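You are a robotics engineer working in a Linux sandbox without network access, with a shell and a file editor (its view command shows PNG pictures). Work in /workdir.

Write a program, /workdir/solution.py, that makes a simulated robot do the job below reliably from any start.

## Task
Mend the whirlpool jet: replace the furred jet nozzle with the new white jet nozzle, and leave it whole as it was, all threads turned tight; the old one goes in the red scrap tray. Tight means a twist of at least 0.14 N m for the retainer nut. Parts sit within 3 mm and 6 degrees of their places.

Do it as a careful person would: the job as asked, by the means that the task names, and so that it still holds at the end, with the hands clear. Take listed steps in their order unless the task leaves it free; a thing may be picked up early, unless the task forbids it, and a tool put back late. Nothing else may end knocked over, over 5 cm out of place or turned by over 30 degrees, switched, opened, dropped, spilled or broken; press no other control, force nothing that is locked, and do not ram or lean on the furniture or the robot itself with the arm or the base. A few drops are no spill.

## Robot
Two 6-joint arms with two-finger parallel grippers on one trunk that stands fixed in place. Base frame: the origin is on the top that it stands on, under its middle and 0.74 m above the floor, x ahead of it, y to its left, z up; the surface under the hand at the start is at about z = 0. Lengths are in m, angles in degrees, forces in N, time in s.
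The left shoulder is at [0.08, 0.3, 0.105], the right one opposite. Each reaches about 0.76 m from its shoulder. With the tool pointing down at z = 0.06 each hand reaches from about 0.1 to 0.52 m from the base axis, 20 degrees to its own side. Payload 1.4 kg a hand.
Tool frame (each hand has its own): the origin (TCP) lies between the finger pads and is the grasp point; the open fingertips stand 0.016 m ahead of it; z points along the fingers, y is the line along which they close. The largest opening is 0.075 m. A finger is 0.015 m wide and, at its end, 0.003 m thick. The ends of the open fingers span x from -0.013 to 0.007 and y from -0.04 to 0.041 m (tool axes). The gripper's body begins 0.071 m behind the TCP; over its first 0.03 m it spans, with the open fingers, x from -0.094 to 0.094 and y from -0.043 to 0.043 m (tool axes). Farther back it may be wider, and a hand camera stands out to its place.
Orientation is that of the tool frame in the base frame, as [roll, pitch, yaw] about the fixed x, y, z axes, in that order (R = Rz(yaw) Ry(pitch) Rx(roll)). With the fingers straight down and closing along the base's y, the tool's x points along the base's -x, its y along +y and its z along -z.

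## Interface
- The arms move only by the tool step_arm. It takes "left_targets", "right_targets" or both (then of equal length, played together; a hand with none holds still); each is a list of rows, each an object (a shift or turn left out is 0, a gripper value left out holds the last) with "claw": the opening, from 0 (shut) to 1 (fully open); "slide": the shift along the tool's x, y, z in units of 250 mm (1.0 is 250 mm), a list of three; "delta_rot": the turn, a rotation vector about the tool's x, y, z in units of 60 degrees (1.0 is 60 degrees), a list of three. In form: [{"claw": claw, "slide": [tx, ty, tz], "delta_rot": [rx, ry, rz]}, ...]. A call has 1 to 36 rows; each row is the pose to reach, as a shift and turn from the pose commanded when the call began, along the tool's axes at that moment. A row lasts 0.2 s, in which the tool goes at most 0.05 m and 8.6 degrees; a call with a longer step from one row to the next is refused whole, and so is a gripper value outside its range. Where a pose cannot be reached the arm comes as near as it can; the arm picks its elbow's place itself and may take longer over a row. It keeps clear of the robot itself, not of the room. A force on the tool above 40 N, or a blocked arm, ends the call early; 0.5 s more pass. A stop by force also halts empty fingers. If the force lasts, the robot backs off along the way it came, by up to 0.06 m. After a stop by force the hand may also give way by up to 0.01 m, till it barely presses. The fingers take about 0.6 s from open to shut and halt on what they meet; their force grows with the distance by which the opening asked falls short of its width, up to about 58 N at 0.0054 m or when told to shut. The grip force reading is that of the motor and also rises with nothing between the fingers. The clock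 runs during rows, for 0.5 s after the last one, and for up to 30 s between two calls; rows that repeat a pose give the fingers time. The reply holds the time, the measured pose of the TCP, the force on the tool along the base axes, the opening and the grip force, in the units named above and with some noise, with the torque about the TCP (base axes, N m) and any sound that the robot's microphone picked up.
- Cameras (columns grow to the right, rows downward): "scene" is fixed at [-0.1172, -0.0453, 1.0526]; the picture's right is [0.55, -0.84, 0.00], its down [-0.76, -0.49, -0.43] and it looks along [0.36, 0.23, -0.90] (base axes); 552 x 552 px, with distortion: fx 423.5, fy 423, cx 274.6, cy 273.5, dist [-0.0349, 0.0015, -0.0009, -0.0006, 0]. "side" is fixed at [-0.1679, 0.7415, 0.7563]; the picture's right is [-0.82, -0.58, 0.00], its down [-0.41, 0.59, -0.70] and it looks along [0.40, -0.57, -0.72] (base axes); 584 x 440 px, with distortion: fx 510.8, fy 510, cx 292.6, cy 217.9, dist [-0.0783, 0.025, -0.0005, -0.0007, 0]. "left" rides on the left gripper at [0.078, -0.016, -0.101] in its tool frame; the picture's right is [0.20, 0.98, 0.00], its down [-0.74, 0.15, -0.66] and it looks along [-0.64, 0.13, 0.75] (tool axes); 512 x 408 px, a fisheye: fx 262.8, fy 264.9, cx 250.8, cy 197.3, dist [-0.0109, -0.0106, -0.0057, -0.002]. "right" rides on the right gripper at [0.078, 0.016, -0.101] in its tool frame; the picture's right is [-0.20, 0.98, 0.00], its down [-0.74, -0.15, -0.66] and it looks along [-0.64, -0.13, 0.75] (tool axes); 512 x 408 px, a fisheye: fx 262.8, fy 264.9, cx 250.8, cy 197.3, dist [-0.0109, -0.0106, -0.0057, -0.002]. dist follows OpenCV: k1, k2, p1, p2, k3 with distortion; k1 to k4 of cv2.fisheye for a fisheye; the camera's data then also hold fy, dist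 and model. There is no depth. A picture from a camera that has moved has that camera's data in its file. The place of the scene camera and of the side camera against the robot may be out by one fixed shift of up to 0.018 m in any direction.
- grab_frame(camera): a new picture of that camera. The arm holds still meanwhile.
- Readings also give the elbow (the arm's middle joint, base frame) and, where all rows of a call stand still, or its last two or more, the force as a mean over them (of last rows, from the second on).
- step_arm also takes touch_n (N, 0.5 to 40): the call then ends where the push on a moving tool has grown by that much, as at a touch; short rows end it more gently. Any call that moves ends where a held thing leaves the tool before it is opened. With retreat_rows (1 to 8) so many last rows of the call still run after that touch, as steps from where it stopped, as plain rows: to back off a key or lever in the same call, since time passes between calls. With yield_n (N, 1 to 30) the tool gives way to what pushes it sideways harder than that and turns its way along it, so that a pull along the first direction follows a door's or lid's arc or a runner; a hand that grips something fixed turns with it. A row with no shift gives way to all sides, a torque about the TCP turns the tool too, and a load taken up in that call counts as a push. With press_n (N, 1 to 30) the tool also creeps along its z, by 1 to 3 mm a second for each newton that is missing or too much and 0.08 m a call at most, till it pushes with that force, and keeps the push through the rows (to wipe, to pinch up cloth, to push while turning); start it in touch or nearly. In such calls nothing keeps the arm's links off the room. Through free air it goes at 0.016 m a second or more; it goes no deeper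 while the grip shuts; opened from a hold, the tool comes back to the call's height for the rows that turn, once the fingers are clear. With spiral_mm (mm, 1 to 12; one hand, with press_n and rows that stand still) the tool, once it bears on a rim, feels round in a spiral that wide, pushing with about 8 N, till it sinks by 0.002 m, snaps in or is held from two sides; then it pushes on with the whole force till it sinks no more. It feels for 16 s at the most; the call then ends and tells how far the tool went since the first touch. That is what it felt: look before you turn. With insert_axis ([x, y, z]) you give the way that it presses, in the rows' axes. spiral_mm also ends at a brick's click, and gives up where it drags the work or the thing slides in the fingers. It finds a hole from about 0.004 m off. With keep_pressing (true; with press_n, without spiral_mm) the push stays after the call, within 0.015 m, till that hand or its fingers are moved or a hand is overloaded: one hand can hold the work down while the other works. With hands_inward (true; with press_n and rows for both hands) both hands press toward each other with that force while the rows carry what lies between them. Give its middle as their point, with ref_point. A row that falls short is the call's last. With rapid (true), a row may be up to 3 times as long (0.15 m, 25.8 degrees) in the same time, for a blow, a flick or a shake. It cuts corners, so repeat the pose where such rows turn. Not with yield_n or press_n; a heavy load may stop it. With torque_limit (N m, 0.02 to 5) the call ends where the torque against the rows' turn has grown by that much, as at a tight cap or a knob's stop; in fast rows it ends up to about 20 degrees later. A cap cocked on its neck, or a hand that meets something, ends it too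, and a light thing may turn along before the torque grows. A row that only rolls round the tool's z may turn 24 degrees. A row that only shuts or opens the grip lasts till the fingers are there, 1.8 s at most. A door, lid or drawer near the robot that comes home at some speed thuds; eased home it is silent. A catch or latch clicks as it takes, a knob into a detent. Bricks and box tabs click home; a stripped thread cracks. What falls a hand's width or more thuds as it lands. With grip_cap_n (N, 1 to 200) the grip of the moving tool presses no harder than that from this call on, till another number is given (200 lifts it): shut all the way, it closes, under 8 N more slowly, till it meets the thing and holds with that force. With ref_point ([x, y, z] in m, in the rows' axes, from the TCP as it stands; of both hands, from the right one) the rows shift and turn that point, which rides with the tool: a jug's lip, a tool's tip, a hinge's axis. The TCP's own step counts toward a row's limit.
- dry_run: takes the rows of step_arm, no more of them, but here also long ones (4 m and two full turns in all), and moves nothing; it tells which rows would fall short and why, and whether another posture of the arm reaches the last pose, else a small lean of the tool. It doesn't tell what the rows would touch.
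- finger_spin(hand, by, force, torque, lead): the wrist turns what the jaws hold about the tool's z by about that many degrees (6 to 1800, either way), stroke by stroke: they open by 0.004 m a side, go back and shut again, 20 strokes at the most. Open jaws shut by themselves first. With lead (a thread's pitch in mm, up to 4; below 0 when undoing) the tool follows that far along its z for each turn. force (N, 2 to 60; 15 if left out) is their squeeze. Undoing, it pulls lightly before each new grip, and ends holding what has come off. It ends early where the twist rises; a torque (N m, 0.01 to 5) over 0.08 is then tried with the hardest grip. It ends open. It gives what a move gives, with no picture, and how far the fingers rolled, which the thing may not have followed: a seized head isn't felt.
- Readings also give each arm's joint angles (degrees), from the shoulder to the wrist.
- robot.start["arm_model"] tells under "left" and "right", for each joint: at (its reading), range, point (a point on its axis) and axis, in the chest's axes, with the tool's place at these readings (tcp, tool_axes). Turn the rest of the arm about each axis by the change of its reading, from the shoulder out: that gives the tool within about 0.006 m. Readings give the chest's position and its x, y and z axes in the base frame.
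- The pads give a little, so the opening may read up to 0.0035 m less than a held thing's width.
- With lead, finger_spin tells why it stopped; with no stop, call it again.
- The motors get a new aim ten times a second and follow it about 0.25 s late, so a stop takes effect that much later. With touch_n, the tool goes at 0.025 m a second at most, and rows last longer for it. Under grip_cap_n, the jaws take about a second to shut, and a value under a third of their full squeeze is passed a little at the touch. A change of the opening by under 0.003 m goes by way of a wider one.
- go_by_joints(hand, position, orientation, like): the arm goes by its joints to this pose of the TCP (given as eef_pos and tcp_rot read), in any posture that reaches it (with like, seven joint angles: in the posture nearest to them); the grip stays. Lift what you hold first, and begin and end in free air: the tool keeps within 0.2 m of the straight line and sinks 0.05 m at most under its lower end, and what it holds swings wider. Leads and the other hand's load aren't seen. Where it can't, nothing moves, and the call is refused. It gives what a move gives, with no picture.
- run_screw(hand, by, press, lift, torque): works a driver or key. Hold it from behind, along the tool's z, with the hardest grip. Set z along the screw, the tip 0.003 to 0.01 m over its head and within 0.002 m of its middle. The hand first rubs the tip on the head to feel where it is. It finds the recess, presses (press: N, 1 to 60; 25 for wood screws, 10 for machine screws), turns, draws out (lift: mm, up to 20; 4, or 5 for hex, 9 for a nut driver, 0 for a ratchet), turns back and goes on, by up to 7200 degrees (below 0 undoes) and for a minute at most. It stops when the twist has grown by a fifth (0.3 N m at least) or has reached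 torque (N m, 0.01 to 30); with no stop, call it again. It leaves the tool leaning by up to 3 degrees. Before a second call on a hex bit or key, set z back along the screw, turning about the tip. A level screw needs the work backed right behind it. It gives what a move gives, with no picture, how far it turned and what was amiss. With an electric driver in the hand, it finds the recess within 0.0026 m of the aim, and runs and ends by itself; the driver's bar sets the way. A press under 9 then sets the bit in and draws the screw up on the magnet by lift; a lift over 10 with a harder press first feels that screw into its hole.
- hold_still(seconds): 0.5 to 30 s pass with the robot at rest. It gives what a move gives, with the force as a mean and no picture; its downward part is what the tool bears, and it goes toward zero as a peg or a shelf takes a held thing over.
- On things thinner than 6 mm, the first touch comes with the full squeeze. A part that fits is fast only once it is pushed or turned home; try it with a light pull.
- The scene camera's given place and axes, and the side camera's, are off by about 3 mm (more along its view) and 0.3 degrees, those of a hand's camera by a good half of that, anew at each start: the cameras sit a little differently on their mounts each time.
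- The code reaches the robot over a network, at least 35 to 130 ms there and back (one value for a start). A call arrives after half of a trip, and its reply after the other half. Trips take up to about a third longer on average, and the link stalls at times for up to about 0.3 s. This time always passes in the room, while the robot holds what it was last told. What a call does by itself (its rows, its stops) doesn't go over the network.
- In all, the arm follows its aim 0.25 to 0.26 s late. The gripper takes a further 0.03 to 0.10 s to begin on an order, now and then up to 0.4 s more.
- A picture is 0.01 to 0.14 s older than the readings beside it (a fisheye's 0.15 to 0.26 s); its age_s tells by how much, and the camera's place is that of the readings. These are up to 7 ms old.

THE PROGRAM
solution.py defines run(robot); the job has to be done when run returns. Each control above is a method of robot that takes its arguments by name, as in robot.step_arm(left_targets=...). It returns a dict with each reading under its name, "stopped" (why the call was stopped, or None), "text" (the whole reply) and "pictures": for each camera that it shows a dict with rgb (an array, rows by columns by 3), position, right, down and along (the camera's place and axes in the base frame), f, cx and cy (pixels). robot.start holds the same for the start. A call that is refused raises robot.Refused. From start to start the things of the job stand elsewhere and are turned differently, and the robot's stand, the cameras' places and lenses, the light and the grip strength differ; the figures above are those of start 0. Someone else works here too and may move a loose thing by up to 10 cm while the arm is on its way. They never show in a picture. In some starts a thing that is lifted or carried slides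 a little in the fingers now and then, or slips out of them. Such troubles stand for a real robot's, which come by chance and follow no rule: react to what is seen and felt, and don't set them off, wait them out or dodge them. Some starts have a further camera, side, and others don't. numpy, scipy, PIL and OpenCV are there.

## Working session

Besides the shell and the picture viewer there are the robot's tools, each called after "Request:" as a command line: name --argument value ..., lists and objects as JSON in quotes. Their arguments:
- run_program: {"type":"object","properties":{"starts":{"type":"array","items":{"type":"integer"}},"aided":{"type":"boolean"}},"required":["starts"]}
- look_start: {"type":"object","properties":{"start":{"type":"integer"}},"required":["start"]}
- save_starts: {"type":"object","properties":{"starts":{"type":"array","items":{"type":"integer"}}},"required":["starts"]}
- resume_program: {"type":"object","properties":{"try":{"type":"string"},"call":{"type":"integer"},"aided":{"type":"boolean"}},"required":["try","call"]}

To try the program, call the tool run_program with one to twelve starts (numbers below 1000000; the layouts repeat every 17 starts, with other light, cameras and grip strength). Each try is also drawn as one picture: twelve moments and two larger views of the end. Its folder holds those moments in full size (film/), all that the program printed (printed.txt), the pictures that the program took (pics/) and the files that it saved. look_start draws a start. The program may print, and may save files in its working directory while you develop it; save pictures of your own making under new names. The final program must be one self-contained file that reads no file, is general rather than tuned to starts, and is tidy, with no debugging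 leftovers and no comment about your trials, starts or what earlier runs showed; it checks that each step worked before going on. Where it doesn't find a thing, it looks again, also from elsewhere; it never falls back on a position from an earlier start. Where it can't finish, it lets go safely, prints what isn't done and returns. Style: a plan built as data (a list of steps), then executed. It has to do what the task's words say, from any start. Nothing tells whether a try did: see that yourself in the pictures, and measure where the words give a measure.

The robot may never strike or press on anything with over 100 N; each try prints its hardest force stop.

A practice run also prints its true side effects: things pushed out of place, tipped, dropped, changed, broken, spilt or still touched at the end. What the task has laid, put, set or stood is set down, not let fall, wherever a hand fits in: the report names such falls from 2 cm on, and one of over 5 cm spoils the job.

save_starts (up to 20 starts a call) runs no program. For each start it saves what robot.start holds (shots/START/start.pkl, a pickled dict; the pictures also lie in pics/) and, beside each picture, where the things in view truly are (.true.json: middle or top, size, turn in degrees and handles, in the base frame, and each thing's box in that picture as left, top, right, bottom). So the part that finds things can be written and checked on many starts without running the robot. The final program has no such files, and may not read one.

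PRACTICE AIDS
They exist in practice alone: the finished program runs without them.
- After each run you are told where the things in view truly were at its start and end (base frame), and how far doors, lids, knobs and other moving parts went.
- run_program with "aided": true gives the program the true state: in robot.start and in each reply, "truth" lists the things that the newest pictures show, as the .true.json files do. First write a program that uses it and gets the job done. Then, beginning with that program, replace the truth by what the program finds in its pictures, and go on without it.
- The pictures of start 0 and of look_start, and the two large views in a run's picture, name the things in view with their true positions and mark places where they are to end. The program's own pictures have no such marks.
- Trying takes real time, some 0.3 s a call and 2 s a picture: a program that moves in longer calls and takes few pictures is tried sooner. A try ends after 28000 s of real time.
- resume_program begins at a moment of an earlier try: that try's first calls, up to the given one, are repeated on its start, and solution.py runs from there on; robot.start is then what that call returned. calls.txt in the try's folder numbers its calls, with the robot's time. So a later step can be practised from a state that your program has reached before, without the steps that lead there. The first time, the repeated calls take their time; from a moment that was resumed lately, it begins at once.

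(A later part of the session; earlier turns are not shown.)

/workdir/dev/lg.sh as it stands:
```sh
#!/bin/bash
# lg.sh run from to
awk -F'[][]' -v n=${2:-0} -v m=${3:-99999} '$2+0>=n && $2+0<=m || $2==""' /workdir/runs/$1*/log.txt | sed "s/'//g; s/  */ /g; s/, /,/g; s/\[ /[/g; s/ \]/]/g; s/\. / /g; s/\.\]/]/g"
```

```bash
cd /workdir; dev/lg.sh 012_start3 221 | cut -c1-220
```

```text
[221] look W[279 138 83]/-74/0 N[280 136 96]/159/1 R[140 138 17]/-117/0 F[265 296 22]/-54/0 T[265 294 13]/-87/0
[221] fit_part (retainer nut) -> (<[286.6 141.1 85.6] z[-0.2 -0.2] y60>,0.694)
[221] in_hand <[-1.2 0.5 19.2] z[0.4 0.1] y180>
[221] jet <[287 142.1 55.7] z[-0.3 -0.5] y1> held <[-0.3 -0.7 29.9] z[0.1 0.3] y59>
[222] mv t333 n9 <[286.8 138.7 101.4] z[0.8 -0.9] y-120> lag [0 2.1 3.2 -3.1 1.4 0] F [2.5 0.4 16.6] Tz 0.02 w 47.6 
[222] lower () -> 0.0125
[224] mv t340 n31 <[286.7 139.8 98.5] z[-0.1 -0.5] y50> lag [0.4 -0.7 1.2 -0.8 0.5 -1.1] F [5.5 -2.9 1.4] Tz 0.09 w 47.6 
[225] mv t341 n1 <[286.8 139.7 98.4] z[-0.3 -0.5] y50> lag [0.1 -0.1 0.1 -0.1 0.1 0.4] F [-0.1 0.5 -0.6] Tz -0.05 w 47.6 
[226] mv t342 n3 <[287 139.8 98.4] z[-0.3 -0.5] y50> lag [0.1 -0.1 0.1 -0.1 0.1 0.3] F [-0.9 1.2 -2] Tz -0.05 w 68.5 
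[228] mv t349 n27 <[289.8 140.5 89.9] z[0.3 -0.5] y-120> lag [-0.3 -1 1.1 -0.2 0.3 1.4] F [4.7 -3.7 2.3] Tz -0.06 w 68.5 
[229] mv t350 n1 <[287.2 139.8 91.3] z[0.1 -0.2] y-119> lag [0.1 -0.5 0.9 0.4 0.8 -0.2] F [6.3 -1.6 1.2] Tz -0.09 w 68.5 
[230] mv t351 n1 <[286.2 141.7 91.3] z[-0.1 -0] y-120> lag [-0.4 1 0.8 -0.4 0.7 -0.9] F [-0.2 -1.7 3.1] Tz 0.07 w 68.5 
[231] mv t354 n5 <[286.7 141.4 89.6] z[-0.1 -0.1] y-120> lag [-0.4 0.5 0.7 -0 0.8 -0] F [-0.8 -1.4 3.3] Tz 0.07 w 48.1 
[233] mv t364 n31 <[286.6 142.2 89.4] z[-0.1 -0.3] y50> lag [0.6 -0.3 1.4 -1.5 0.3 -0.8] F [3.3 -3.6 5.8] Tz 0.08 w 48.0 
[234] mv t365 n1 <[286.7 142.5 89.4] z[-0.2 -0.2] y50> lag [0.1 -0 0 -0.1 0 0.3] F [1.7 -0.2 1.3] Tz -0.01 w 48.0 
[235] mv t366 n3 <[286.7 142.7 89.5] z[-0.2 -0.2] y50> lag [0.1 -0 0 -0.1 0 0.3] F [0.4 0 -0.1] Tz 0.02 w 68.3 
[237] mv t373 n27 <[287.6 142.1 86.6] z[-0.4 -0] y-121> lag [-0.2 -1.3 0.9 -0.5 0.2 1.7] F [4.7 -2.2 1.6] Tz -0.06 w 68.3 
[238] mv t374 n1 <[286.6 140.9 87.4] z[-0.6 0.1] y-120> lag [0.3 -1.1 0.1 0.3 0.8 0.1] F [2.8 0.1 -2.9] Tz -0.06 w 68.3 
[239] mv t374 n1 <[287.6 140.6 89.1] z[-0.1 -0.1] y-119> lag [-0.4 -0.7 0.1 -0.7 0.1 -1.1] F [1.7 -1.1 -1.2] Tz 0.08 w 68.3 
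[240] mv t377 n5 <[287.1 141 89.6] z[-0.2 -0.2] y-120> lag [-0.4 -0.8 0.2 -0.8 0.2 -0.1] F [1.4 -2.5 -0.6] Tz 0.07 w 47.7 
[242] mv t385 n31 <[286.4 142 88.4] z[0.4 -0.4] y51> lag [0.4 -0.1 0.9 -0.8 0.1 -1.5] F [5.1 -1.6 3.4] Tz 0.10 w 47.7 
[243] mv t386 n1 <[286.6 142.2 88.4] z[0.3 -0.3] y51> lag [0.1 -0.1 0.1 -0.1 0 0.2] F [1.2 -0.9 0.8] Tz -0.02 w 47.7 
[244] mv t387 n3 <[286.7 142.5 88.4] z[0.3 -0.3] y51> lag [0.1 -0.1 0.1 -0.1 0 0.1] F [1.2 -1 -0.1] Tz 0.01 w 67.9 
[246] mv t394 n27 <[288.8 142.9 88] z[0.5 -0.2] y-121> lag [-0.1 -0.5 0.7 -0.1 -0 1.9] F [4.4 -3 3.3] Tz -0.06 w 67.9 
[247] mv t395 n1 <[286.9 141 88.4] z[-0 0.1] y-119> lag [0.2 0.8 -0.7 0.3 -0.1 -0] F [-4.7 4.1 -3.2] Tz -0.03 w 67.9 
[248] mv t397 n5 <[286 139.7 89] z[-0.2 0.1] y-119> lag [0.1 0.7 -0.5 0.3 -0.1 0.2] F [-3.4 3 -1.1] Tz -0.07 w 47.2 
[250] mv t408 n31 <[286.5 142.1 88.6] z[-0 -0.1] y51> lag [0.5 -0.5 1.5 -1.5 0.1 -1.5] F [4 -2.4 3.1] Tz 0.08 w 47.1 
[251] mv t409 n1 <[286.5 142.3 88.6] z[-0.1 -0] y51> lag [0 -0 0 -0.1 0 0.2] F [1 0.6 0.5] Tz -0.06 w 47.1 
[252] mv t411 n3 <[286.5 142.2 88.7] z[-0.1 -0] y51> lag [0 -0.1 0.1 -0.1 0 0.1] F [0.7 0.3 -0.6] Tz -0.08 w 68.2 
[254] mv t418 n27 <[288.7 142.1 87.5] z[0.2 -0] y-120> lag [-0.3 -0.8 1.1 -0.7 -0 1.2] F [5.7 -3.5 1.6] Tz -0.06 w 68.2 
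[255] mv t418 n1 <[288.4 140.3 87.1] z[0.2 -0] y-119> lag [0.2 -0 0.9 0 -0 -0] F [2.7 0.1 1.7] Tz -0.05 w 68.2 
[256] mv t419 n1 <[287.3 142.4 85.3] z[-0.2 0.2] y-119> lag [-0.3 -0 0.5 0 -0.1 -1.1] F [4.7 -3.5 1.6] Tz 0.07 w 68.2 
[257] mv t422 n5 <[287.2 142.7 85.2] z[-0.1 0.1] y-120> lag [-0.4 -0 0.9 0.1 -0.1 -0] F [2.8 -2.1 1.4] Tz -0.02 w 48.1 
[258] mv t423 n31 <[287.3 141.8 85.5] z[-0.1 0.2] y-126> lag [18.5 -1.7 2.8 -1.9 -0.2 -166.9] F [4 -0.1 2.1] Tz -0.10 w 48.1 [stopped in row 3 (left hand): the torque grew by the amount asked; the commanded pose is now t
[259] mv t423 n1 <[287.4 142 85.5] z[-0.2 0.3] y-123> lag [0.1 0.2 -0.3 -0.1 0 -2] F [3.3 -0.6 2] Tz -0.10 w 48.1 
[260] mv t425 n3 <[287.9 141.5 85.5] z[-0.2 0.2] y-122> lag [0.1 0.4 -0.4 -0 0 -3.4] F [4.2 -1.8 1.9] Tz -0.09 w 68.4 
[261] mv t428 n11 <[286 141.9 86.7] z[0 0.1] y170> lag [0.9 1.3 -1.5 0.7 -0.1 -4.6] F [-5.1 4 -1.9] Tz 0.06 w 68.4 
[262] mv t428 n1 <[286 142.1 86.5] z[0.1 -0] y166> lag [0.4 1.1 -1.3 0.2 -0 -1.1] F [-5.2 3.9 -2.5] Tz 0.06 w 68.4 
[263] mv t429 n1 <[287.4 142.7 85.9] z[-0 0.1] y165> lag [0.1 0.7 -1 0.6 -0.1 -0.1] F [-6.3 3.6 -2.5] Tz 0.05 w 68.4 
[264] mv t432 n5 <[288.3 141.2 85.9] z[-0.2 -0.3] y164> lag [0.1 0.6 -0.6 0.7 0.4 -0.3] F [-5.2 2.6 -1] Tz 0.11 w 47.1 
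[266] mv t439 n28 <[287 139.6 85.7] z[-0.3 -0.2] y125> lag [0.3 -1.1 1.2 -0.8 0.3 -1] F [4.6 -4.3 2.5] Tz 0.12 w 47.0 
[267] mv t440 n1 <[287.1 139.7 85.6] z[-0.4 -0.1] y125> lag [0 -0.1 0.1 -0.1 -0 0] F [0.1 -0.6 0.2] Tz 0.04 w 47.0 
[268] mv t441 n3 <[287.6 138.7 85.7] z[-0.3 -0.4] y125> lag [0 -0.1 0.1 0.1 0.2 -0.1] F [-0.3 0.2 0.2] Tz 0.04 w 68.0 
[269] mv t445 n17 <[290.2 141.3 84.4] z[0.1 -0.4] y-120> lag [-0 -1.3 1.1 -0.1 0.4 1.6] F [5.6 -4 1.3] Tz -0.05 w 68.0 
[270] mv t446 n1 <[287.5 139 84.3] z[-0.2 -0.2] y-120> lag [0.1 -1 0.8 0.8 0.9 0] F [6.6 -1.6 1.4] Tz -0.06 w 68.0 
[271] mv t447 n1 <[287.6 141.1 86.4] z[0.1 -0.1] y-120> lag [-0.4 -0.5 0 0.5 0.7 -0.8] F [2.7 -3.4 -0.1] Tz 0.07 w 68.0 
[272] mv t449 n5 <[287.1 142.2 86.2] z[-0.2 0] y-120> lag [-0.3 -0.9 0.1 0.4 0.7 -0.4] F [1.9 -2.5 -0.2] Tz 0.05 w 47.6 
[274] mv t459 n31 <[286.2 141.8 85.9] z[0.1 -0.3] y50> lag [0.4 -0.2 1.2 -1.2 0.2 -1] F [3.8 -2.7 3.9] Tz 0.06 w 47.6 
[275] mv t460 n1 <[286.2 142 86] z[0 -0.3] y50> lag [0 -0 0 -0.1 0 0.3] F [1.8 -0.4 0.1] Tz -0.01 w 47.6 
[276] mv t461 n3 <[286.3 142.4 85.9] z[-0 -0.3] y50> lag [0.2 0 0 -0.1 0.1 0.3] F [0.1 0.1 -1.2] Tz -0.02 w 68.7 
[278] mv t468 n27 <[288.4 141.5 83.5] z[-0 -0] y-120> lag [-0.4 -1.1 1 -0.4 0 1.3] F [5.3 -3.1 2.3] Tz -0.05 w 68.7 
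[279] mv t470 n5 <[288 142.7 83.3] z[-0.2 0.1] y-120> lag [-0.3 -0.7 0.7 -0.8 0 0.1] F [5.3 -3.5 1.6] Tz -0.08 w 47.7 
[281] mv t479 n31 <[285.4 140.8 82.7] z[-0.1 -0.3] y51> lag [0.2 -0.4 1.4 -1.3 0.3 -1.9] F [5.4 -2.7 4.1] Tz 0.09 w 47.5 
[282] mv t480 n1 <[285.3 141 82.8] z[-0.2 -0.3] y51> lag [0 -0 0 -0.1 0 0.2] F [2.8 -1 0.2] Tz -0.05 w 47.5 
[283] mv t482 n3 <[285.2 141.1 82.8] z[-0.2 -0.3] y51> lag [0 0 0 -0.1 0 0.1] F [0.7 0.1 -0.7] Tz -0.08 w 67.4 
[285] mv t488 n27 <[287.3 141.5 84.9] z[-0.1 -0.1] y-120> lag [-0.4 -0.7 0.9 -0.7 0.1 0.8] F [5.4 -3 1.1] Tz -0.06 w 67.4 
[286] mv t491 n5 <[287.2 141.7 84.7] z[-0.2 -0.1] y-119> lag [-0.4 -0.8 0.8 -0.8 0.2 -0.2] F [5 -2.8 1.8] Tz -0.11 w 48.4 
[287] mv t496 n31 <[285.3 141.4 84.5] z[-0.1 -0] y164> lag [12 -9.4 11.4 -2.6 0.1 -103.2] F [0.5 -0.2 0.3] Tz -0.16 w 48.4 [stopped in row 13 (left hand): the torque grew by the amount asked; the commanded pose is now th
[288] mv t497 n1 <[285.3 141.4 84.5] z[-0.1 -0] y164> lag [-0 -0 0 -0 -0 -0] F [0.6 0.2 0.2] Tz -0.15 w 48.4 
[289] mv t498 n3 <[285.3 141 84.6] z[-0.1 -0.1] y165> lag [-0 -0 0 -0 0 -0.4] F [0.2 -0 -0] Tz -0.10 w 68.4 
[290] mv t500 n2 <[288.1 142.7 84.8] z[-0 -0] y166> lag [-0.1 0.9 -0.9 -0 0.3 -0.1] F [-6.9 4.1 -2.2] Tz -0.06 w 68.4 
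[291] mv t500 n1 <[286.4 140.4 85] z[0 -0.1] y165> lag [0.2 0.2 -0.1 0 0.1 -1] F [0.1 -0.1 0.4] Tz 0.06 w 68.4 
[292] mv t501 n1 <[287.5 141.7 84.8] z[0 -0.1] y165> lag [-0.3 0.8 -0.8 0 0.1 -0.5] F [-3.8 1.6 -0.8] Tz 0.07 w 68.4 
[293] mv t504 n5 <[287.6 141.6 84.8] z[0 -0.1] y165> lag [-0.3 0.7 -0.8 0 0.1 -0.7] F [-4.1 1.5 -0.5] Tz 0.01 w 48.0 
[294] mv t508 n28 <[286.4 140.3 85] z[0.1 -0.2] y152> lag [3.8 -1 1.2 -0.6 0.1 -24] F [0.1 0.5 0.2] Tz 0.05 w 48.0 [stopped in row 13 (left hand): the torque grew by the amount asked; the commanded pose is now the measur
[295] mv t509 n1 <[286.5 140.4 85] z[0.1 -0.2] y152> lag [0 -0 0 0 0 -0.1] F [0 0.1 0.3] Tz 0.08 w 48.0 
[296] mv t510 n3 <[286.5 140.5 85] z[0.2 -0.1] y152> lag [0 0 -0 -0 -0.1 -0.1] F [-0.1 0.2 -0.2] Tz 0.05 w 68.3 
[297] mv t512 n4 <[284.6 142 113.5] z[-0.3 0.1] y152> lag [0.1 -0.8 -1.4 0.6 0 0.1] F [0 2 -3.9] Tz -0.02 w 68.3 
[298] look W[280 137 83]/-83/0 N[280 137 74]/-30/0 R[140 138 17]/-117/0 F[265 296 22]/-54/0 T[265 294 13]/-87/0
[298] jet <[283.7 142.7 57] z[0.6 -0.1] y1> held 
[298] fit_part (retainer nut) -> (<[284.1 142.5 64.7] z[0.9 -0.2] y-35>,0.618)
[298] see_fitted (retainer nut) -> (-0.291,0.445,0.286)
[298] ===== snap the trim ring on
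[299] DRY every row is in reach
[299] plan_grip (trim ring) -> (<[144.6 141.7 2.6] z[0 0] y-62>,<[0 0 26] z[0 0] y180>)
[300] DRY every row is in reach
[301] mv t514 n2 <[286.5 140.4 129.4] z[0.1 -0.2] y152> lag [-0 -0.2 -0.7 1.1 0 0.1] F [-1.8 2.5 -3.9] Tz -0.05 w 74.8 
[302] mv t516 n7 <[141 145.4 130.8] z[-0.6 0.5] y118> lag [0.2 -0.4 0.7 -0.4 0.6 -0.5] F [4 -3.3 3] Tz 0.07 w 74.8 
[303] mv t517 n3 <[144.8 139.5 87.2] z[-0.1 0] y118> lag [-0.5 0.3 1.8 -1.1 0.9 0.1] F [-0.4 -1.2 2.9] Tz -0.06 w 74.8 
[304] look W[280 137 83]/-83/0 N[280 137 74]/-30/0 R[140 138 17]/-117/0 F[265 296 22]/-54/0 T[265 294 13]/-87/0
[304] fit_part (trim ring) -> (<[147.3 138.2 1.2] z[0.6 -0.7] y0>,0.877)
[305] DRY every row is in reach
[305] plan_grip (trim ring) -> (<[147.3 138.2 1.2] z[0 0] y-72>,<[0 0 26] z[0 0] y180>)
[306] mv t519 n3 <[147.8 137.2 85.8] z[0 -0.4] y108> lag [0.5 0.9 -1.2 0.3 0.5 -0.4] F [-0.9 5 -1.9] Tz 0.06 w 74.8 
[307] mv t520 n3 <[147.5 138.1 59.7] z[-0.3 0.4] y108> lag [0.3 0.3 1.4 -1.1 0.6 0.8] F [0 -0.1 2.9] Tz -0.02 w 74.8 
[308] look W[280 137 83]/-83/0 N[280 137 74]/-30/0 R[140 138 17]/-117/0 F[265 296 22]/-54/0 T[265 294 13]/-87/0
[308] fit_part (trim ring) -> (<[145.6 138.9 1.4] z[0.7 -0.5] y0>,0.891)
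[309] mv t521 n1 <[146.1 138.7 58.2] z[-0.3 0.1] y108> lag [0.7 -1.1 0.8 -0.4 0.3 0.9] F [4.5 -4.6 1.8] Tz -0.07 w 74.8 
[310] mv t523 n7 <[144.5 139.6 27.5] z[0.3 -0.2] y109> lag [0.2 1.4 0.5 -0.5 0.6 0.3] F [0.4 1 2.6] Tz -0.02 w 74.8 
[311] mv t524 n1 <[145.1 140 26.8] z[-0.1 -0.1] y109> lag [-0.2 0.9 -1.1 0.2 -0.6 -0.6] F [-4.1 4.7 -1.2] Tz 0.08 w 74.8 
[312] mv t525 n1 <[145.2 139.5 26.7] z[-0 0.1] y108> lag [0.3 0.6 -0.9 0.6 -0 0.1] F [-2.3 5.8 -1.8] Tz 0.03 w 74.8 
[313] mv t527 n5 <[145 139.3 26.6] z[-0 0.1] y108> lag [0.2 0.8 -0.9 0.6 -0 0.1] F [-2.5 4.8 -0.7] Tz 0.03 w 54.4 
[314] mv t529 n5 <[145.9 138.3 55.8] z[-0 0.1] y108> lag [0.1 -1.1 -0.9 1 0 0.1] F [0.6 1.5 -4.7] Tz -0.03 w 54.4 
[315] mv t530 n5 <[147.2 138.5 140.3] z[-0 0.1] y108> lag [0.3 0.7 -1 0.9 -0 0.4] F [-0.3 3.2 -4.1] Tz -0.01 w 54.4 
[316] mv t532 n7 <[281.8 141.6 135.5] z[-1.7 1.4] y145> lag [-1 -0.2 -1.3 0.6 -1.3 -0.1] F [-6.8 3.4 -4.7] Tz -0.08 w 54.4 
[317] look W[280 137 83]/-83/0 N[280 137 74]/-30/0 R[275 137 128]/-81/2 F[265 296 22]/-54/0 T[265 294 13]/-87/0
[317] fit_part (trim ring) -> (<[280.1 142.9 111.4] z[2.7 -1.5] y-35>,0.917)
[317] in_hand <[1.2 0.1 24.2] z[-0.9 0.5] y180>
[317] jet <[285 142.7 55.9] z[0.8 0] y1> held <[-5.6 0.4 55.4] z[1.8 -1.6] y-36>
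[318] mv t534 n1 <[286.8 140.3 136.2] z[-0.4 0.5] y145> lag [-0.7 -1.6 1.1 -0.7 -0.9 -1] F [4.3 -5.6 1.8] Tz 0.07 w 54.4 
[319] mv t534 n1 <[288.5 141.8 141.2] z[0.9 -0.5] y144> lag [-0.3 -0.3 1 -0.3 -0.8 -0.1] F [5.8 -5.2 1.5] Tz 0.07 w 54.4 
[320] mv t535 n1 <[285.6 143.3 140.4] z[0.2 -0] y145> lag [0 1 0.7 0.3 -0.1 0.6] F [1.1 -0.4 2.2] Tz -0.07 w 54.4 
[321] look W[280 137 83]/-83/0 N[280 137 74]/-30/0 R[279 138 132]/-81/1 F[265 296 22]/-54/0 T[265 294 13]/-87/0
[321] fit_part (trim ring) -> (<[284.8 144 116.1] z[0.9 0] y-35>,0.886)
[321] in_hand <[1.1 0 24.3] z[-0.9 0.6] y180>
[321] jet <[284.9 143.1 56] z[0.8 0] y1> held <[-0.9 0.8 60.1] z[0.1 -0] y-36>
[322] mv t538 n7 <[286.5 141.2 111.2] z[0.6 -0.2] y145> lag [-0 0.9 0.5 0 0 0.2] F [2.3 -0.6 2.3] Tz -0.05 w 54.4 
[323] look W[280 137 83]/-83/0 N[280 137 74]/-30/0 R[280 137 103]/-80/1 F[265 296 22]/-54/0 T[265 294 13]/-87/0
[323] fit_part (trim ring) -> (<[285.8 141.8 87] z[0.5 0.3] y-35>,0.825)
[323] in_hand <[1.2 -0 24.2] z[-0.8 0.7] y180>
[323] jet <[286.7 141.2 55.9] z[0.1 0.3] y1> held <[-0.9 0.4 31.1] z[0.4 -0.1] y-36>
[324] mv t539 n1 <[287.6 138.2 114.8] z[1.4 -0.4] y145> lag [-0.1 -0.7 -0.2 -0.2 0.6 -0.2] F [-1.6 2.9 -3.6] Tz 0.04 w 54.4 
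[325] mv t540 n1 <[287.5 141.8 112.5] z[0.9 -0] y145> lag [-0.2 -0.1 0.9 -0.7 -0.1 -0.2] F [2.8 -3.4 1.3] Tz 0.03 w 54.4 
[326] mv t541 n1 <[285.8 141.5 111.7] z[0.7 0.1] y145> lag [0.3 -0.7 0.5 -0.7 -0.1 -0.2] F [5.5 -2.8 1.7] Tz 0.00 w 54.4 
[327] look W[280 137 83]/-83/0 N[280 137 74]/-30/0 R[280 138 104]/-80/1 F[265 296 22]/-54/0 T[265 294 13]/-87/0
[327] fit_part (trim ring) -> (<[285.2 142.3 87.4] z[0.3 -0] y-35>,0.828)
[327] in_hand <[1.1 0 24.2] z[-0.8 0.7] y180>
[327] jet <[285.2 141.4 56.4] z[0.3 0.4] y1> held <[-0.2 0.7 31.1] z[-0 -0.4] y-36>
[328] mv t543 n5 <[285.5 142.3 108.9] z[0.6 -0.2] y145> lag [0.1 0.6 2.2 -2.3 -0.8 -0.7] F [4.6 -3.5 7] Tz 0.06 w 54.4 
[328] lower () -> 0.00293
[329] mv t546 n11 <[285.1 141.3 90.3] z[1.2 -0.5] y145> lag [0.3 1.8 2 -2.2 -0.1 -0.1] F [1.5 -0.2 6.1] Tz -0.03 w 54.5 
[330] look W[280 137 83]/-83/0 N[280 137 74]/-30/0 R[279 138 83]/-81/8 F[265 296 22]/-54/0 T[265 294 13]/-87/0
[330] fit_part (trim ring) -> (<[282.2 142.5 69.3] z[-2.6 2.5] y-35>,0.528)
[330] in_hand <[3.6 -0.8 20.9] z[2.2 0.8] y180>
[331] mv t548 n7 <[287 141.7 82.8] z[-1.3 1.3] y145> lag [-0.1 2.3 -0.5 -1 0.1 -0.2] F [-6 3.7 1.8] Tz 0.05 w 54.1 
[332] look W[280 137 83]/-83/0 N[280 137 74]/-30/0 R[280 137 75]/-81/5 F[265 296 22]/-54/0 T[265 294 13]/-87/0
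[332] fit_part (trim ring) -> (<[287 141.9 58.6] z[-2.5 2.2] y-35>,0.706)
[332] in_hand <[-0.6 0 24.1] z[5.1 0.7] y180>
[333] mv t550 n5 <[285.4 140.5 81.8] z[-3.4 2.7] y144> lag [0.3 2.1 -0.3 -0.5 -0.4 0.2] F [-3.9 3.6 1.6] Tz 0.03 w 54.1 
[334] look W[280 137 83]/-83/0 N[280 137 74]/-30/0 R[280 137 74]/-81/2 F[265 296 22]/-54/0 T[265 294 13]/-87/0
[334] fit_part (trim ring) -> (<[284.4 141.3 57.6] z[-0.4 0.8] y-35>,0.72)
[334] in_hand <[-0.6 -0 24.2] z[5.2 0.7] y180>
[335] mv t552 n6 <[287.1 141.3 80.3] z[-3.3 2.6] y145> lag [0 2.3 2 -2.2 -0.1 0.3] F [1.7 -2.6 9.5] Tz -0.06 w 54.6 [heard: snap]
[336] look W[280 137 83]/-83/0 N[280 137 74]/-30/0 R[280 137 73]/-81/0 F[265 296 22]/-54/0 T[265 294 13]/-87/0
[336] fit_part (trim ring) -> (<[285.9 142.2 56.3] z[0.3 0.5] y-35>,0.738)
[336] in_hand <[-0.3 -0 24] z[4.2 0.8] y180>
[337] mv t554 n7 <[286.5 140 79.8] z[-3 2.4] y144> lag [0.4 1.7 3.4 -3.7 0.2 0.4] F [6.8 -3.5 13.7] Tz -0.07 w 54.2 
[338] look W[280 137 83]/-83/0 N[280 137 74]/-30/0 R[280 137 73]/-81/0 F[265 296 22]/-54/0 T[265 294 13]/-87/0
[338] fit_part (trim ring) -> (<[285.2 141.1 56] z[1.1 -0.1] y-35>,0.719)
[338] in_hand <[0.1 0 23.9] z[2.9 0.8] y180>
[339] mv t555 n1 <[285.9 141 80.8] z[-3.2 2.5] y145> lag [0.1 0.1 0.1 -0.4 -0 -0] F [-1.3 2.3 -2] Tz -0.07 w 54.2 
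[340] mv t556 n3 <[286 141 81] z[-3.1 2.5] y145> lag [0.1 0.2 0 -0.3 -0 0] F [-0.5 0.3 -1.4] Tz -0.02 w 74.8 
[341] mv t558 n4 <[286.2 141.8 116.4] z[-3.5 2.7] y145> lag [0.2 -1.1 -0.3 -0 -0 0.1] F [-0.3 0.4 -3.8] Tz 0.02 w 74.8 
[342] look W[280 137 83]/-83/0 N[280 137 74]/-30/0 R[280 137 73]/-81/0 F[265 296 22]/-54/0 T[265 294 13]/-87/0
[342] jet <[283.4 144.1 57.2] z[0.9 -0.1] y1> held 
[342] fit_part (trim ring) -> (<[283 144.1 57.5] z[1.8 -0.5] y-35>,0.802)
[342] see_fitted (trim ring) -> (0.323,0.434,1.06)
[342] ===== stand clear
[343] mv t560 n5 <[285.2 143.5 162.4] z[-0.2 0.4] y145> lag [0.2 -0.4 -0.8 0.3 0 0.1] F [-1.1 0.1 -4.6] Tz 0.05 w 74.8 
```

```bash
cd /workdir; dev/lg.sh 012_start0 128 145 | cut -c1-330 | head -40; ls runs/012_start0 runs/012_start0/film | head -40
```

```text
[128] look S[230 287 61]/-90/0 W[115 183 18]/-78/0 R[364 309 17]/-79/0 F[154 444 22]/-27/0 T[152 442 13]/-107/0
[128] fit_part (furred nozzle) -> (<[154.4 444.6 1.8] z[0.6 -0.3] y0>,0.582)
[128] ===== seat the white nozzle
[129] DRY left hand would fall short: row 4,5,6 (row 4: the arm would meet the robots body; short by 0.036 m and 14.0 degrees; no clear posture reaches the last pose from here; it does with the tool turned by [11.0,28.0,1.0] degrees about the base axes)
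[129] plan_grip (white nozzle) -> (<[115 182.4 0] z[0 0] y-65>,<[0 0 40] z[0 0] y180>)
[130] DRY every row is in reach
[131] mv t224 n2 <[155.8 443.5 103.4] z[0.3 0.3] y-124> lag [-0.1 -0.5 -1 0.6 -0 -0.1] F [0.8 -0.3 -4] Tz 0.02 w 31.7 
[132] mv t228 n19 <[114 184.4 103.4] z[-0.1 0.2] y115> lag [0.4 -0.5 0.6 0.4 0.2 0.5] F [4.3 -2.3 1.5] Tz -0.06 w 31.7 
[133] mv t229 n2 <[113.5 185.2 86.7] z[-0.8 1.4] y115> lag [0.1 -0 1.5 -2 -0 -0.5] F [0.2 -1.2 3] Tz 0.07 w 31.7 ["left hand out of reach,approached as far as the arm can: row 1 (row 1: the arm would meet the robots body; short by 0.003 m and 0.0 degrees)"]
[134] look S[230 287 61]/-90/0 W[115 183 18]/-78/0 R[364 309 17]/-79/0 F[154 444 22]/-27/0 T[152 442 13]/-107/0
[134] fit_part (white nozzle) -> (<[115.9 175.5 -5.2] z[0.3 0.2] y-0>,0.775)
[135] DRY left hand would fall short: row 1,2,3,4,5,6 (row 1: the arm would meet the robots body; short by 0.007 m and 0.0 degrees; no clear posture reaches the last pose from here; it does with the tool turned by [14.0,6.0,0.0] degrees about the base axes)
[135] plan_grip (white nozzle) -> (<[115.9 175.5 -5.2] z[0 0] y-66>,<[0 0 40] z[0 0] y180>)
[136] mv t231 n2 <[117.8 172.2 85.7] z[0.5 -1.2] y114> lag [0.6 1.2 -1.2 0.5 0.4 -0.1] F [0.5 4.7 -2.8] Tz 0.05 w 31.7 
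[137] mv t232 n4 <[117.6 171.6 81.5] z[0.7 -1.1] y114> lag [-0.1 2.3 6.3 -6.3 -0.2 0.3] F [2.4 1.2 2.1] Tz -0.04 w 31.7 ["left hand out of reach,approached as far as the arm can: row 1 (row 1: the arm would meet the robots body; short by 0.006 m and 1.0 degrees)"]
[138] look S[230 287 61]/-90/0 W[115 183 18]/-78/0 N[233 121 11]/-175/0 R[364 309 17]/-79/0 F[154 444 22]/-27/0 T[152 442 13]/-107/0
[138] fit_part (white nozzle) -> (<[115 178.5 -4.6] z[0.4 -0.3] y0>,0.717)
[139] mv t233 n1 <[117.6 171.1 80.7] z[0.7 -1.2] y114> lag [-0.9 1.4 6.4 -5.5 -0.9 -0.1] F [0.9 -0.1 2.6] Tz -0.02 w 31.7 ["left hand out of reach,approached as far as the arm can: row 1 (row 1: the arm would meet the robots body; short by 0.026 m and 2.0 degrees)"]
[140] mv t233 n1 <[117.6 171.2 80.7] z[0.7 -1.2] y114> lag [-0.9 1.4 6.4 -5.5 -0.9 -0.1] F [0.3 1.1 2.7] Tz -0.05 w 31.7 ["left hand out of reach,approached as far as the arm can: row 1 (row 1: the arm would meet the robots body; short by 0.026 m and 1.0 degrees)"]
[141] mv t234 n9 <[117.5 171.2 80.6] z[0.7 -1.2] y114> lag [-1 3 10.3 -10.8 -0.8 -0.5] F [0.5 0.6 2.7] Tz -0.04 w 31.7 ["left hand out of reach,approached as far as the arm can: row 1 (row 1: the arm would meet the robots body; short by 0.005 m and 0.0 degrees)"]
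[142] mv t235 n1 <[117.5 171.3 80.6] z[0.7 -1.2] y114> lag [-0.9 2.9 10.1 -10.7 -0.9 -0.1] F [1.2 1.6 2.5] Tz -0.01 w 31.7 ["left hand out of reach,approached as far as the arm can: row 1 (row 1: the arm would meet the robots body; short by 0.044 m and 1.0 degrees)"]
[143] mv t236 n1 <[117.5 171.3 80.5] z[0.7 -1.2] y114> lag [-0.9 2.9 10.1 -10.7 -0.9 -0.1] F [0.2 0.5 3] Tz 0.00 w 31.7 ["left hand out of reach,approached as far as the arm can: row 1 (row 1: the arm would meet the robots body; short by 0.045 m and 1.0 degrees)"]
[144] mv t236 n1 <[117.5 171.3 80.5] z[0.7 -1.1] y114> lag [-0.9 2.8 10.2 -10.7 -0.9 -0.1] F [1 0.6 1.9] Tz -0.01 w 31.7 ["left hand out of reach,approached as far as the arm can: row 1 (row 1: the arm would meet the robots body; short by 0.045 m and 1.0 degrees)"]
[145] mv t240 n5 <[117.7 171.3 79.4] z[0.7 -1.2] y114> lag [-0.4 0.8 0.6 -0.3 -0.8 -0.1] F [0.8 0.7 2.8] Tz -0.03 w 0.0 
Traceback (most recent call last):
 File "solution.py",line 1404,in run
 try: _run(r)
 ~~~~^^^
 File "solution.py",line 1330,in run
 step(job,*parts)
 ~~~~^^^^^^^^^^^^^
 File "solution.py",line 1371,in g
 JOB=job; print(=====,t); r=f(job,*p)
 ~^^^^^^^^
 File "solution.py",line 1267,in seat
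 self.bring(part,0,BOSS_HEIGHT)
 ~~~~~~~~~~^^^^^^^^^^^^^^^^^^^^^^
 File "solution.py",line 1253,in bring
 self.fetch(part)
 ~~~~~~~~~~^^^^^^
runs/012_start0:
calls.pkl
calls.txt
film
film.png
log.txt
pics
printed.txt
solution.py

runs/012_start0/film:
00_0s.png
01_18s.png
02_35s.png
03_47s.png
04_65s.png
05_85s.png
06_105s.png
07_125s.png
08_154s.png
09_174s.png
10_207s.png
11_241s.png
```

View /workdir/start0/pics/000_side.png

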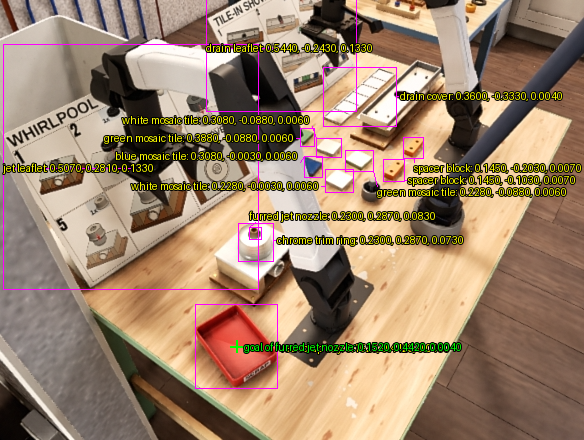

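```bash
cd /workdir; dev/lg.sh 012_start3 150 223 | cut -c1-200
```

```text
[150] DRY every row is in reach
[151] mv t261 n13 <[306.3 17 100.4] z[-0.3 -0.6] y131> lag [0.5 1.2 -0.7 0.3 0.6 -0] F [-7.8 9 -3.8] Tz 0.08 w 31.7 
[152] mv t262 n2 <[310.8 21.9 83.3] z[1.1 1.1] y131> lag [0.2 1 0.2 -0.2 -0.8 0.6] F [-0.5 -0.6 2.7] Tz -0.07 w 31.7 
[153] look S[280 137 61]/-90/0 W[293 19 18]/-87/0 N[164 19 11]/30/0 R[140 138 17]/-117/0 F[265 296 22]/-54/0
[153] fit_part (white nozzle) -> (<[302.8 22.1 -2.8] z[-0.3 0.2] y0>,0.711)
[154] DRY every row is in reach
[154] plan_grip (white nozzle) -> (<[302.8 22.1 -2.8] z[0 0] y-49>,<[0 0 40] z[0 0] y180>)
[155] mv t264 n2 <[303.6 21.6 77.4] z[-0.7 0.6] y131> lag [0.4 -2 1.3 -0.7 -0.7 -0.2] F [7.6 -8 1.9] Tz -0.02 w 31.7 
[156] mv t265 n3 <[303.3 22.9 58.6] z[-0.1 0.1] y131> lag [0.3 -0.8 1.2 -1 0.3 -0.3] F [6.3 -7.4 0.4] Tz 0.02 w 31.7 
[157] look S[280 137 61]/-90/0 W[293 19 18]/-87/0 N[164 19 11]/30/0 R[140 138 17]/-117/0 F[265 296 22]/-54/0
[157] fit_part (white nozzle) -> (<[300.8 22.6 -1.4] z[0.2 -0.1] y0>,0.719)
[158] mv t266 n1 <[302.2 22.1 57.8] z[-0 -0.2] y131> lag [0.5 -0.9 0.9 -0.4 0.1 -0] F [6.4 -7.1 1.4] Tz -0.01 w 31.7 
[159] mv t268 n5 <[301 23.2 40.7] z[0.2 -0.4] y131> lag [0.4 1.4 0.6 -0.5 0.4 0.1] F [2.6 -2.2 1.9] Tz -0.05 w 31.7 
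[160] mv t269 n1 <[301.1 22.4 42.8] z[0.2 -0.4] y131> lag [0.5 1.2 -0.5 0.2 0.1 0] F [-5.6 7.1 -1.3] Tz -0.03 w 31.7 
[161] mv t270 n1 <[302.2 21.4 41.2] z[0.3 -0.5] y131> lag [0.5 0.9 1.1 -0.6 0.1 0] F [0.3 -0.3 2.4] Tz 0.01 w 31.7 
[162] mv t270 n1 <[301.4 22 39.9] z[0.1 -0.3] y131> lag [0.4 0.9 0.9 0 0.1 0] F [0.5 -0.5 3] Tz -0.02 w 31.7 
[163] mv t273 n5 <[300.9 22.3 38.5] z[0.1 -0.1] y131> lag [0.4 0.7 0.7 0.1 0 0] F [0.5 0.5 2.7] Tz -0.05 w 13.9 
[164] mv t275 n5 <[301.8 23.5 64.4] z[-0.6 0.5] y131> lag [0.3 -1.8 -0.5 0.3 0.1 0.1] F [-1.9 1.8 -4] Tz -0.04 w 13.9 
[165] mv t276 n4 <[301.6 21.9 121.4] z[0.1 -0.2] y131> lag [-0.2 0.2 -1.9 1.7 0 0] F [-2.2 3.5 -4.3] Tz -0.04 w 13.9 
[166] mv t278 n6 <[283.9 138.6 126.8] z[-1.3 0.2] y144> lag [-1.3 -1.6 1.1 -0.9 -0.8 -0.9] F [5 -5.1 3.8] Tz 0.07 w 13.9 
[167] look S[280 137 61]/-90/0 W[276 135 106]/-74/1 N[164 19 11]/30/0 R[140 138 17]/-117/0 F[265 296 22]/-54/0 T[265 294 13]/-87/0
[167] fit_part (white nozzle) -> (<[281.2 140.4 88] z[2.3 -1] y-36>,0.78)
[167] in_hand <[2.4 0.2 38.8] z[-1.3 -0] y180>
[167] jet <[286.9 141.5 55.4] z[0.3 0.6] y1> held <[-6 -1.3 32.6] z[2 -1.6] y-37>
[168] mv t279 n1 <[287.1 141 128.2] z[0.7 -1.1] y145> lag [-0.6 -0.6 0.9 -0.9 -0.2 -0.8] F [3.9 -5.2 2.5] Tz 0.08 w 13.9 
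[169] mv t280 n1 <[290.2 141.3 126.7] z[1 -1.5] y145> lag [-0.2 0.7 0.7 -0.2 -0.7 -0.6] F [1.4 -2.9 3.1] Tz 0.05 w 13.9 
[170] mv t281 n1 <[287.9 141.5 127.1] z[0.8 -1.2] y145> lag [0.3 0.1 -0.9 0.5 -0.1 -0] F [0.4 0.2 -3.6] Tz -0.03 w 13.9 
[171] look S[280 137 61]/-90/0 W[280 139 107]/-74/1 N[164 19 11]/30/0 R[140 138 17]/-117/0 F[265 296 22]/-54/0 T[265 294 13]/-87/0
[171] fit_part (white nozzle) -> (<[286.6 142.3 88.1] z[0.3 0.4] y-35>,0.728)
[171] in_hand <[2.4 0.2 39] z[-1.3 -0] y180>
[171] jet <[284.1 142.5 56.3] z[0.6 0.3] y1> held <[2.2 -0.4 31.8] z[-0.3 0.1] y-36>
[172] mv t282 n3 <[285.1 143.2 116.4] z[0.2 -0.7] y145> lag [0.4 -0.5 0.5 -0.6 -0.4 0] F [5.7 -2.4 3.4] Tz -0.03 w 13.9 
[173] look S[280 137 61]/-90/0 W[278 140 96]/-74/1 N[164 19 11]/30/0 R[140 138 17]/-117/0 F[265 296 22]/-54/0 T[265 294 13]/-87/0
[173] fit_part (white nozzle) -> (<[283.9 144 76.9] z[0.7 0.2] y-35>,0.777)
[173] in_hand <[1.9 0.3 39.4] z[-1 0] y180>
[173] jet <[285.7 141.3 56.3] z[0.1 0.6] y1> held <[-1.9 2.6 20.7] z[0.5 -0.4] y-36>
[174] mv t284 n1 <[286.7 141.9 118.4] z[0.6 -1] y145> lag [0.5 -0 -0.8 -0.1 -0 0] F [-1.6 2 -4] Tz 0.02 w 13.9 
[175] mv t284 n1 <[287.6 141.7 119.3] z[0.8 -1.1] y145> lag [0.5 -0 0.2 -0.1 -0.1 0.1] F [1.2 -0.4 -1.4] Tz 0.02 w 13.9 
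[176] mv t285 n1 <[287.5 141.6 119.2] z[0.8 -1.2] y145> lag [0.6 -0 0.9 -0.1 -0 0.1] F [5.3 -2.8 0.4] Tz 0.04 w 13.9 
[177] look S[280 137 61]/-90/0 W[280 138 99]/-74/1 N[164 19 11]/30/0 R[140 138 17]/-117/0 F[265 296 22]/-54/0 T[265 294 13]/-87/0
[177] fit_part (white nozzle) -> (<[286.2 142.4 80.4] z[0.2 0.4] y-35>,0.796)
[177] in_hand <[2.4 0.2 38.8] z[-1.2 -0] y180>
[177] jet <[285.3 141.7 56.5] z[0.3 0.4] y1> held <[0.8 0.5 23.9] z[-0.1 0.1] y-36>
[178] mv t286 n1 <[287.2 141.7 119] z[0.7 -1.1] y145> lag [0.5 0.8 0.8 -0.1 -0 0.1] F [2.4 -0.7 2.1] Tz 0.03 w 13.9 
[179] mv t287 n1 <[285.7 141.2 119.1] z[0.5 -1] y145> lag [0.3 0.1 0.8 -0.3 -0 0.1] F [3.5 -0.8 0.8] Tz 0.00 w 13.9 
[180] mv t288 n1 <[286.9 141.9 119.2] z[0.6 -0.9] y145> lag [-0.3 0.7 0.2 -0.9 -0.1 0.1] F [-1.6 0.3 -1.6] Tz -0.04 w 13.9 
[181] look S[280 137 61]/-90/0 W[278 138 99]/-74/1 N[164 19 11]/30/0 R[140 138 17]/-117/0 F[265 296 22]/-54/0 T[265 294 13]/-87/0
[181] fit_part (white nozzle) -> (<[285.5 142.8 80.4] z[0.3 0.2] y-35>,0.787)
[181] in_hand <[2.4 0.2 38.8] z[-1.2 -0.1] y180>
[181] jet <[286.4 142.5 56.3] z[0.2 0.3] y1> held <[-1 0.2 24.1] z[0.1 -0.1] y-36>
[182] mv t289 n1 <[287.2 142.2 119.1] z[0.7 -1] y145> lag [-0.4 0.1 0.9 -0.8 -0 0.1] F [0.3 -1.9 1.6] Tz 0.05 w 13.9 
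[183] mv t290 n1 <[287.6 141.9 118.7] z[0.8 -1.1] y145> lag [-0.1 0.8 0.7 -0.6 -0 0.1] F [1.7 -1.9 2.2] Tz -0.01 w 13.9 
[184] mv t291 n1 <[287.5 142 118.7] z[0.7 -1.1] y145> lag [0 0.8 0 -0.1 0.1 0.2] F [-1.7 0.2 -0.7] Tz 0.03 w 13.9 
[185] look S[280 137 61]/-90/0 W[279 138 99]/-74/1 N[164 19 11]/30/0 R[140 138 17]/-117/0 F[265 296 22]/-54/0 T[265 294 13]/-87/0
[185] fit_part (white nozzle) -> (<[286.1 142.8 80.1] z[0.1 0.5] y-35>,0.801)
[185] in_hand <[2.5 0.2 38.5] z[-1 -0.1] y180>
[185] jet <[286.2 142.9 56] z[0.2 0.5] y1> held <[-0.2 -0.3 24.1] z[-0.1 -0] y-36>
[186] mv t294 n9 <[287.8 141.5 103.1] z[0.9 -1.3] y145> lag [-0.3 1.1 1.4 -1.1 -0.3 0.2] F [0.9 -2.6 4.9] Tz 0.03 w 13.9 
[186] lower () -> -0.000467
[187] mv t294 n1 <[287.6 141.8 103.6] z[0.9 -1.1] y145> lag [-0 -0 0.1 -0.2 -0.1 0.1] F [-1.4 -0.1 -1.9] Tz 0.03 w 13.9 
[188] mv t296 n3 <[287.9 141.8 103.8] z[0.9 -1.3] y145> lag [0.1 0 0.1 -0.2 0 0.1] F [0.3 -1.4 -1.3] Tz 0.06 w 31.9 
[189] mv t297 n3 <[287.8 141.7 125.8] z[1 -1.3] y145> lag [-0 -0.2 -0.5 0.3 0 0.1] F [-1.9 0.5 -4.5] Tz -0.01 w 31.9 
[190] look W[279 138 83]/-74/0 N[164 19 11]/30/0 R[140 138 17]/-117/0 F[265 296 22]/-54/0 T[265 294 13]/-87/0
[190] jet <[284.7 143.5 56.9] z[0.9 -0.1] y1> held 
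[190] fit_part (white nozzle) -> (<[285.5 143.2 63.3] z[0.8 0.2] y-35>,0.567)
[190] see_fitted (white nozzle) -> (-2.6,0.771,0.304)
[190] ===== screw the retainer nut on tight
[191] DRY every row is in reach
[191] plan_grip (retainer nut) -> (<[168.3 21.1 3.2] z[0 0] y-69>,<[0 0 20.5] z[0 0] y180>)
[192] DRY every row is in reach
[193] mv t299 n2 <[288 140.8 134.3] z[1.2 -1.3] y145> lag [-0.2 0.1 -0.7 0.6 -0.1 -0.1] F [-4.4 2.1 -2.9] Tz -0.04 w 67.6 
[194] mv t301 n8 <[167 20 131.7] z[-0.1 0.5] y111> lag [0.1 0.2 -0.7 0.6 0.7 0.5] F [-2 7.2 -4.8] Tz -0.05 w 67.6 
[195] mv t302 n3 <[168.5 21.4 83.7] z[-0.2 0.1] y111> lag [-0.3 0.6 0.8 -0.6 -0.2 -0.4] F [-0.9 -0.9 3] Tz 0.06 w 67.6 
[196] look W[279 138 83]/-74/0 N[164 19 11]/30/0 R[140 138 17]/-117/0 F[265 296 22]/-54/0
[196] fit_part (retainer nut) -> (<[171.8 16.6 2] z[-0.1 0.2] y0>,0.804)
[197] DRY every row is in reach
[197] plan_grip (retainer nut) -> (<[171.8 16.6 2] z[0 0] y-68>,<[0 0 20.5] z[0 0] y180>)
[198] mv t304 n2 <[171.7 14.8 84.3] z[0.1 -0.3] y112> lag [-0.4 0.8 -0.7 0.6 0.3 -0.2] F [-3.8 4 -2.3] Tz 0.02 w 67.6 
[199] mv t306 n4 <[171.6 17.7 48] z[0.1 -0.2] y112> lag [-0.1 1.3 0.6 -0.7 0 -0.3] F [-0.9 -1.1 3.3] Tz 0.05 w 67.6 
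[200] look W[279 138 83]/-74/0 N[164 19 11]/30/0 R[140 138 17]/-117/0 F[265 296 22]/-54/0
[200] fit_part (retainer nut) -> (<[171 19 1.9] z[0.3 0.3] y-0>,0.856)
[201] mv t307 n1 <[171.6 17.7 46.6] z[0.1 -0.3] y112> lag [0 0 0.9 -0.4 0 0] F [-1 -1.4 2.1] Tz 0.05 w 67.6 
[202] mv t308 n6 <[170.2 20.8 21.9] z[-0 0.1] y112> lag [0 1.1 0.4 -0.5 0 0.1] F [-0.9 -0.4 3.4] Tz 0.01 w 67.6 
[203] mv t309 n1 <[170.2 20.9 21.9] z[-0.1 0.3] y112> lag [-0 0.8 -1.1 0.5 0 0] F [-4.3 6.5 -1.4] Tz 0.01 w 67.6 
[204] mv t310 n1 <[171.5 17.6 24.3] z[0.1 -0.2] y112> lag [-0 0.7 -0.3 -0.3 0 0] F [-3.3 6.9 -1.2] Tz -0.02 w 67.6 
[205] mv t311 n1 <[170.6 20.2 22.5] z[-0.1 0.2] y112> lag [0 0.1 0.6 -0.7 0 0] F [0.4 -2.4 1.5] Tz 0.04 w 67.6 
[206] mv t313 n5 <[170.3 21.2 21.8] z[-0.1 0.4] y112> lag [0 0.1 0.7 -0.6 0 0] F [-0 -1.7 2.1] Tz 0.01 w 47.8 
[207] mv t315 n5 <[169.9 22.7 47.8] z[-0.5 1.4] y112> lag [0 -1.7 -0.8 0.4 -0 0] F [-0.2 -0.3 -3.5] Tz 0.03 w 47.8 
[208] mv t317 n5 <[170.8 22.4 133.8] z[-0.5 1.2] y111> lag [0.1 0.9 -1.4 1.3 -0 0.3] F [-1.4 4.1 -3.7] Tz 0.00 w 47.8 
[210] mv t322 n20 <[282 142.9 133.7] z[-1.5 0.8] y-119> lag [-0.8 -0.8 0.5 -1.1 -1.5 -0.3] F [4.5 -3.1 2.7] Tz -0.07 w 47.8 
[211] look W[279 138 83]/-74/0 N[275 138 124]/159/1 R[140 138 17]/-117/0 F[265 296 22]/-54/0 T[265 294 13]/-87/0
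[211] fit_part (retainer nut) -> (<[282.1 145.2 113.7] z[0.9 -1.7] y61>,0.789)
[211] in_hand <[-2.1 0.5 20] z[1.1 0] y180>
[211] jet <[287.5 142.3 55.9] z[-0.3 -0.2] y2> held <[-5 3.1 57.7] z[1.1 -1.6] y59>
[212] mv t323 n1 <[286 142 133.7] z[-0.9 -0] y-119> lag [-0.4 -1 0.9 -1.2 -1.1 -1.2] F [1.9 -2 0.7] Tz 0.06 w 47.8 
[213] mv t324 n1 <[287.2 140.5 134.5] z[-0.5 -0.7] y-120> lag [0 -1 1 -0.6 -0.7 -0.3] F [2.4 -1.2 0.7] Tz 0.09 w 47.8 
[214] mv t325 n1 <[287.2 139.8 134.2] z[-0.5 -0.8] y-120> lag [-0 -1 0.8 0.1 0.1 0.6] F [4.6 -2.4 2] Tz -0.06 w 47.8 
[215] look W[279 138 83]/-74/0 N[281 136 125]/159/1 R[140 138 17]/-117/0 F[265 296 22]/-54/0 T[265 294 13]/-87/0
[215] fit_part (retainer nut) -> (<[287.5 141 114.7] z[0.1 0.3] y60>,0.823)
[215] in_hand <[-1.5 0.4 19.5] z[0.7 0.1] y180>
[215] jet <[286.8 141.6 55.9] z[-0.3 -0.2] y1> held <[0.9 -0.4 58.8] z[0.3 0.5] y59>
[216] mv t327 n7 <[289 140.4 104.8] z[0.4 -0.3] y-120> lag [0.6 0.8 1 -0.3 0.6 0.7] F [2 0.5 2.1] Tz -0.07 w 47.8 
[217] look W[279 138 83]/-74/0 N[283 136 96]/159/1 R[140 138 17]/-117/0 F[265 296 22]/-54/0 T[265 294 13]/-87/0
[217] fit_part (retainer nut) -> (<[289.4 141.6 85.5] z[-0.8 -0.1] y60>,0.677)
[217] in_hand <[-1.3 0.5 19.3] z[0.5 0.1] y180>
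[217] jet <[286.7 141.6 55.6] z[-0.2 -0.5] y1> held <[2.8 0.3 29.9] z[-0.6 0.4] y59>
[218] mv t328 n1 <[285.9 139 104.9] z[-0.1 -0.2] y-120> lag [0.3 0.8 0.1 0.5 0.3 0.3] F [-0.8 2 -1.2] Tz 0.00 w 47.8 
[219] mv t329 n1 <[286.2 139.6 104.9] z[-0.1 -0.1] y-120> lag [0 0.8 0.1 -0.1 0.9 0.7] F [-2 1.5 -0.7] Tz -0.11 w 47.8 
[220] mv t330 n1 <[286.4 139.8 104.9] z[-0 -0.1] y-120> lag [0.1 0.9 0.7 0 0.9 -0] F [0 -0.4 2.2] Tz 0.00 w 47.8 
[221] look W[279 138 83]/-74/0 N[280 136 96]/159/1 R[140 138 17]/-117/0 F[265 296 22]/-54/0 T[265 294 13]/-87/0
[221] fit_part (retainer nut) -> (<[286.6 141.1 85.6] z[-0.2 -0.2] y60>,0.694)
[221] in_hand <[-1.2 0.5 19.2] z[0.4 0.1] y180>
[221] jet <[287 142.1 55.7] z[-0.3 -0.5] y1> held <[-0.3 -0.7 29.9] z[0.1 0.3] y59>
[222] mv t333 n9 <[286.8 138.7 101.4] z[0.8 -0.9] y-120> lag [0 2.1 3.2 -3.1 1.4 0] F [2.5 0.4 16.6] Tz 0.02 w 47.6 
[222] lower () -> 0.0125
```

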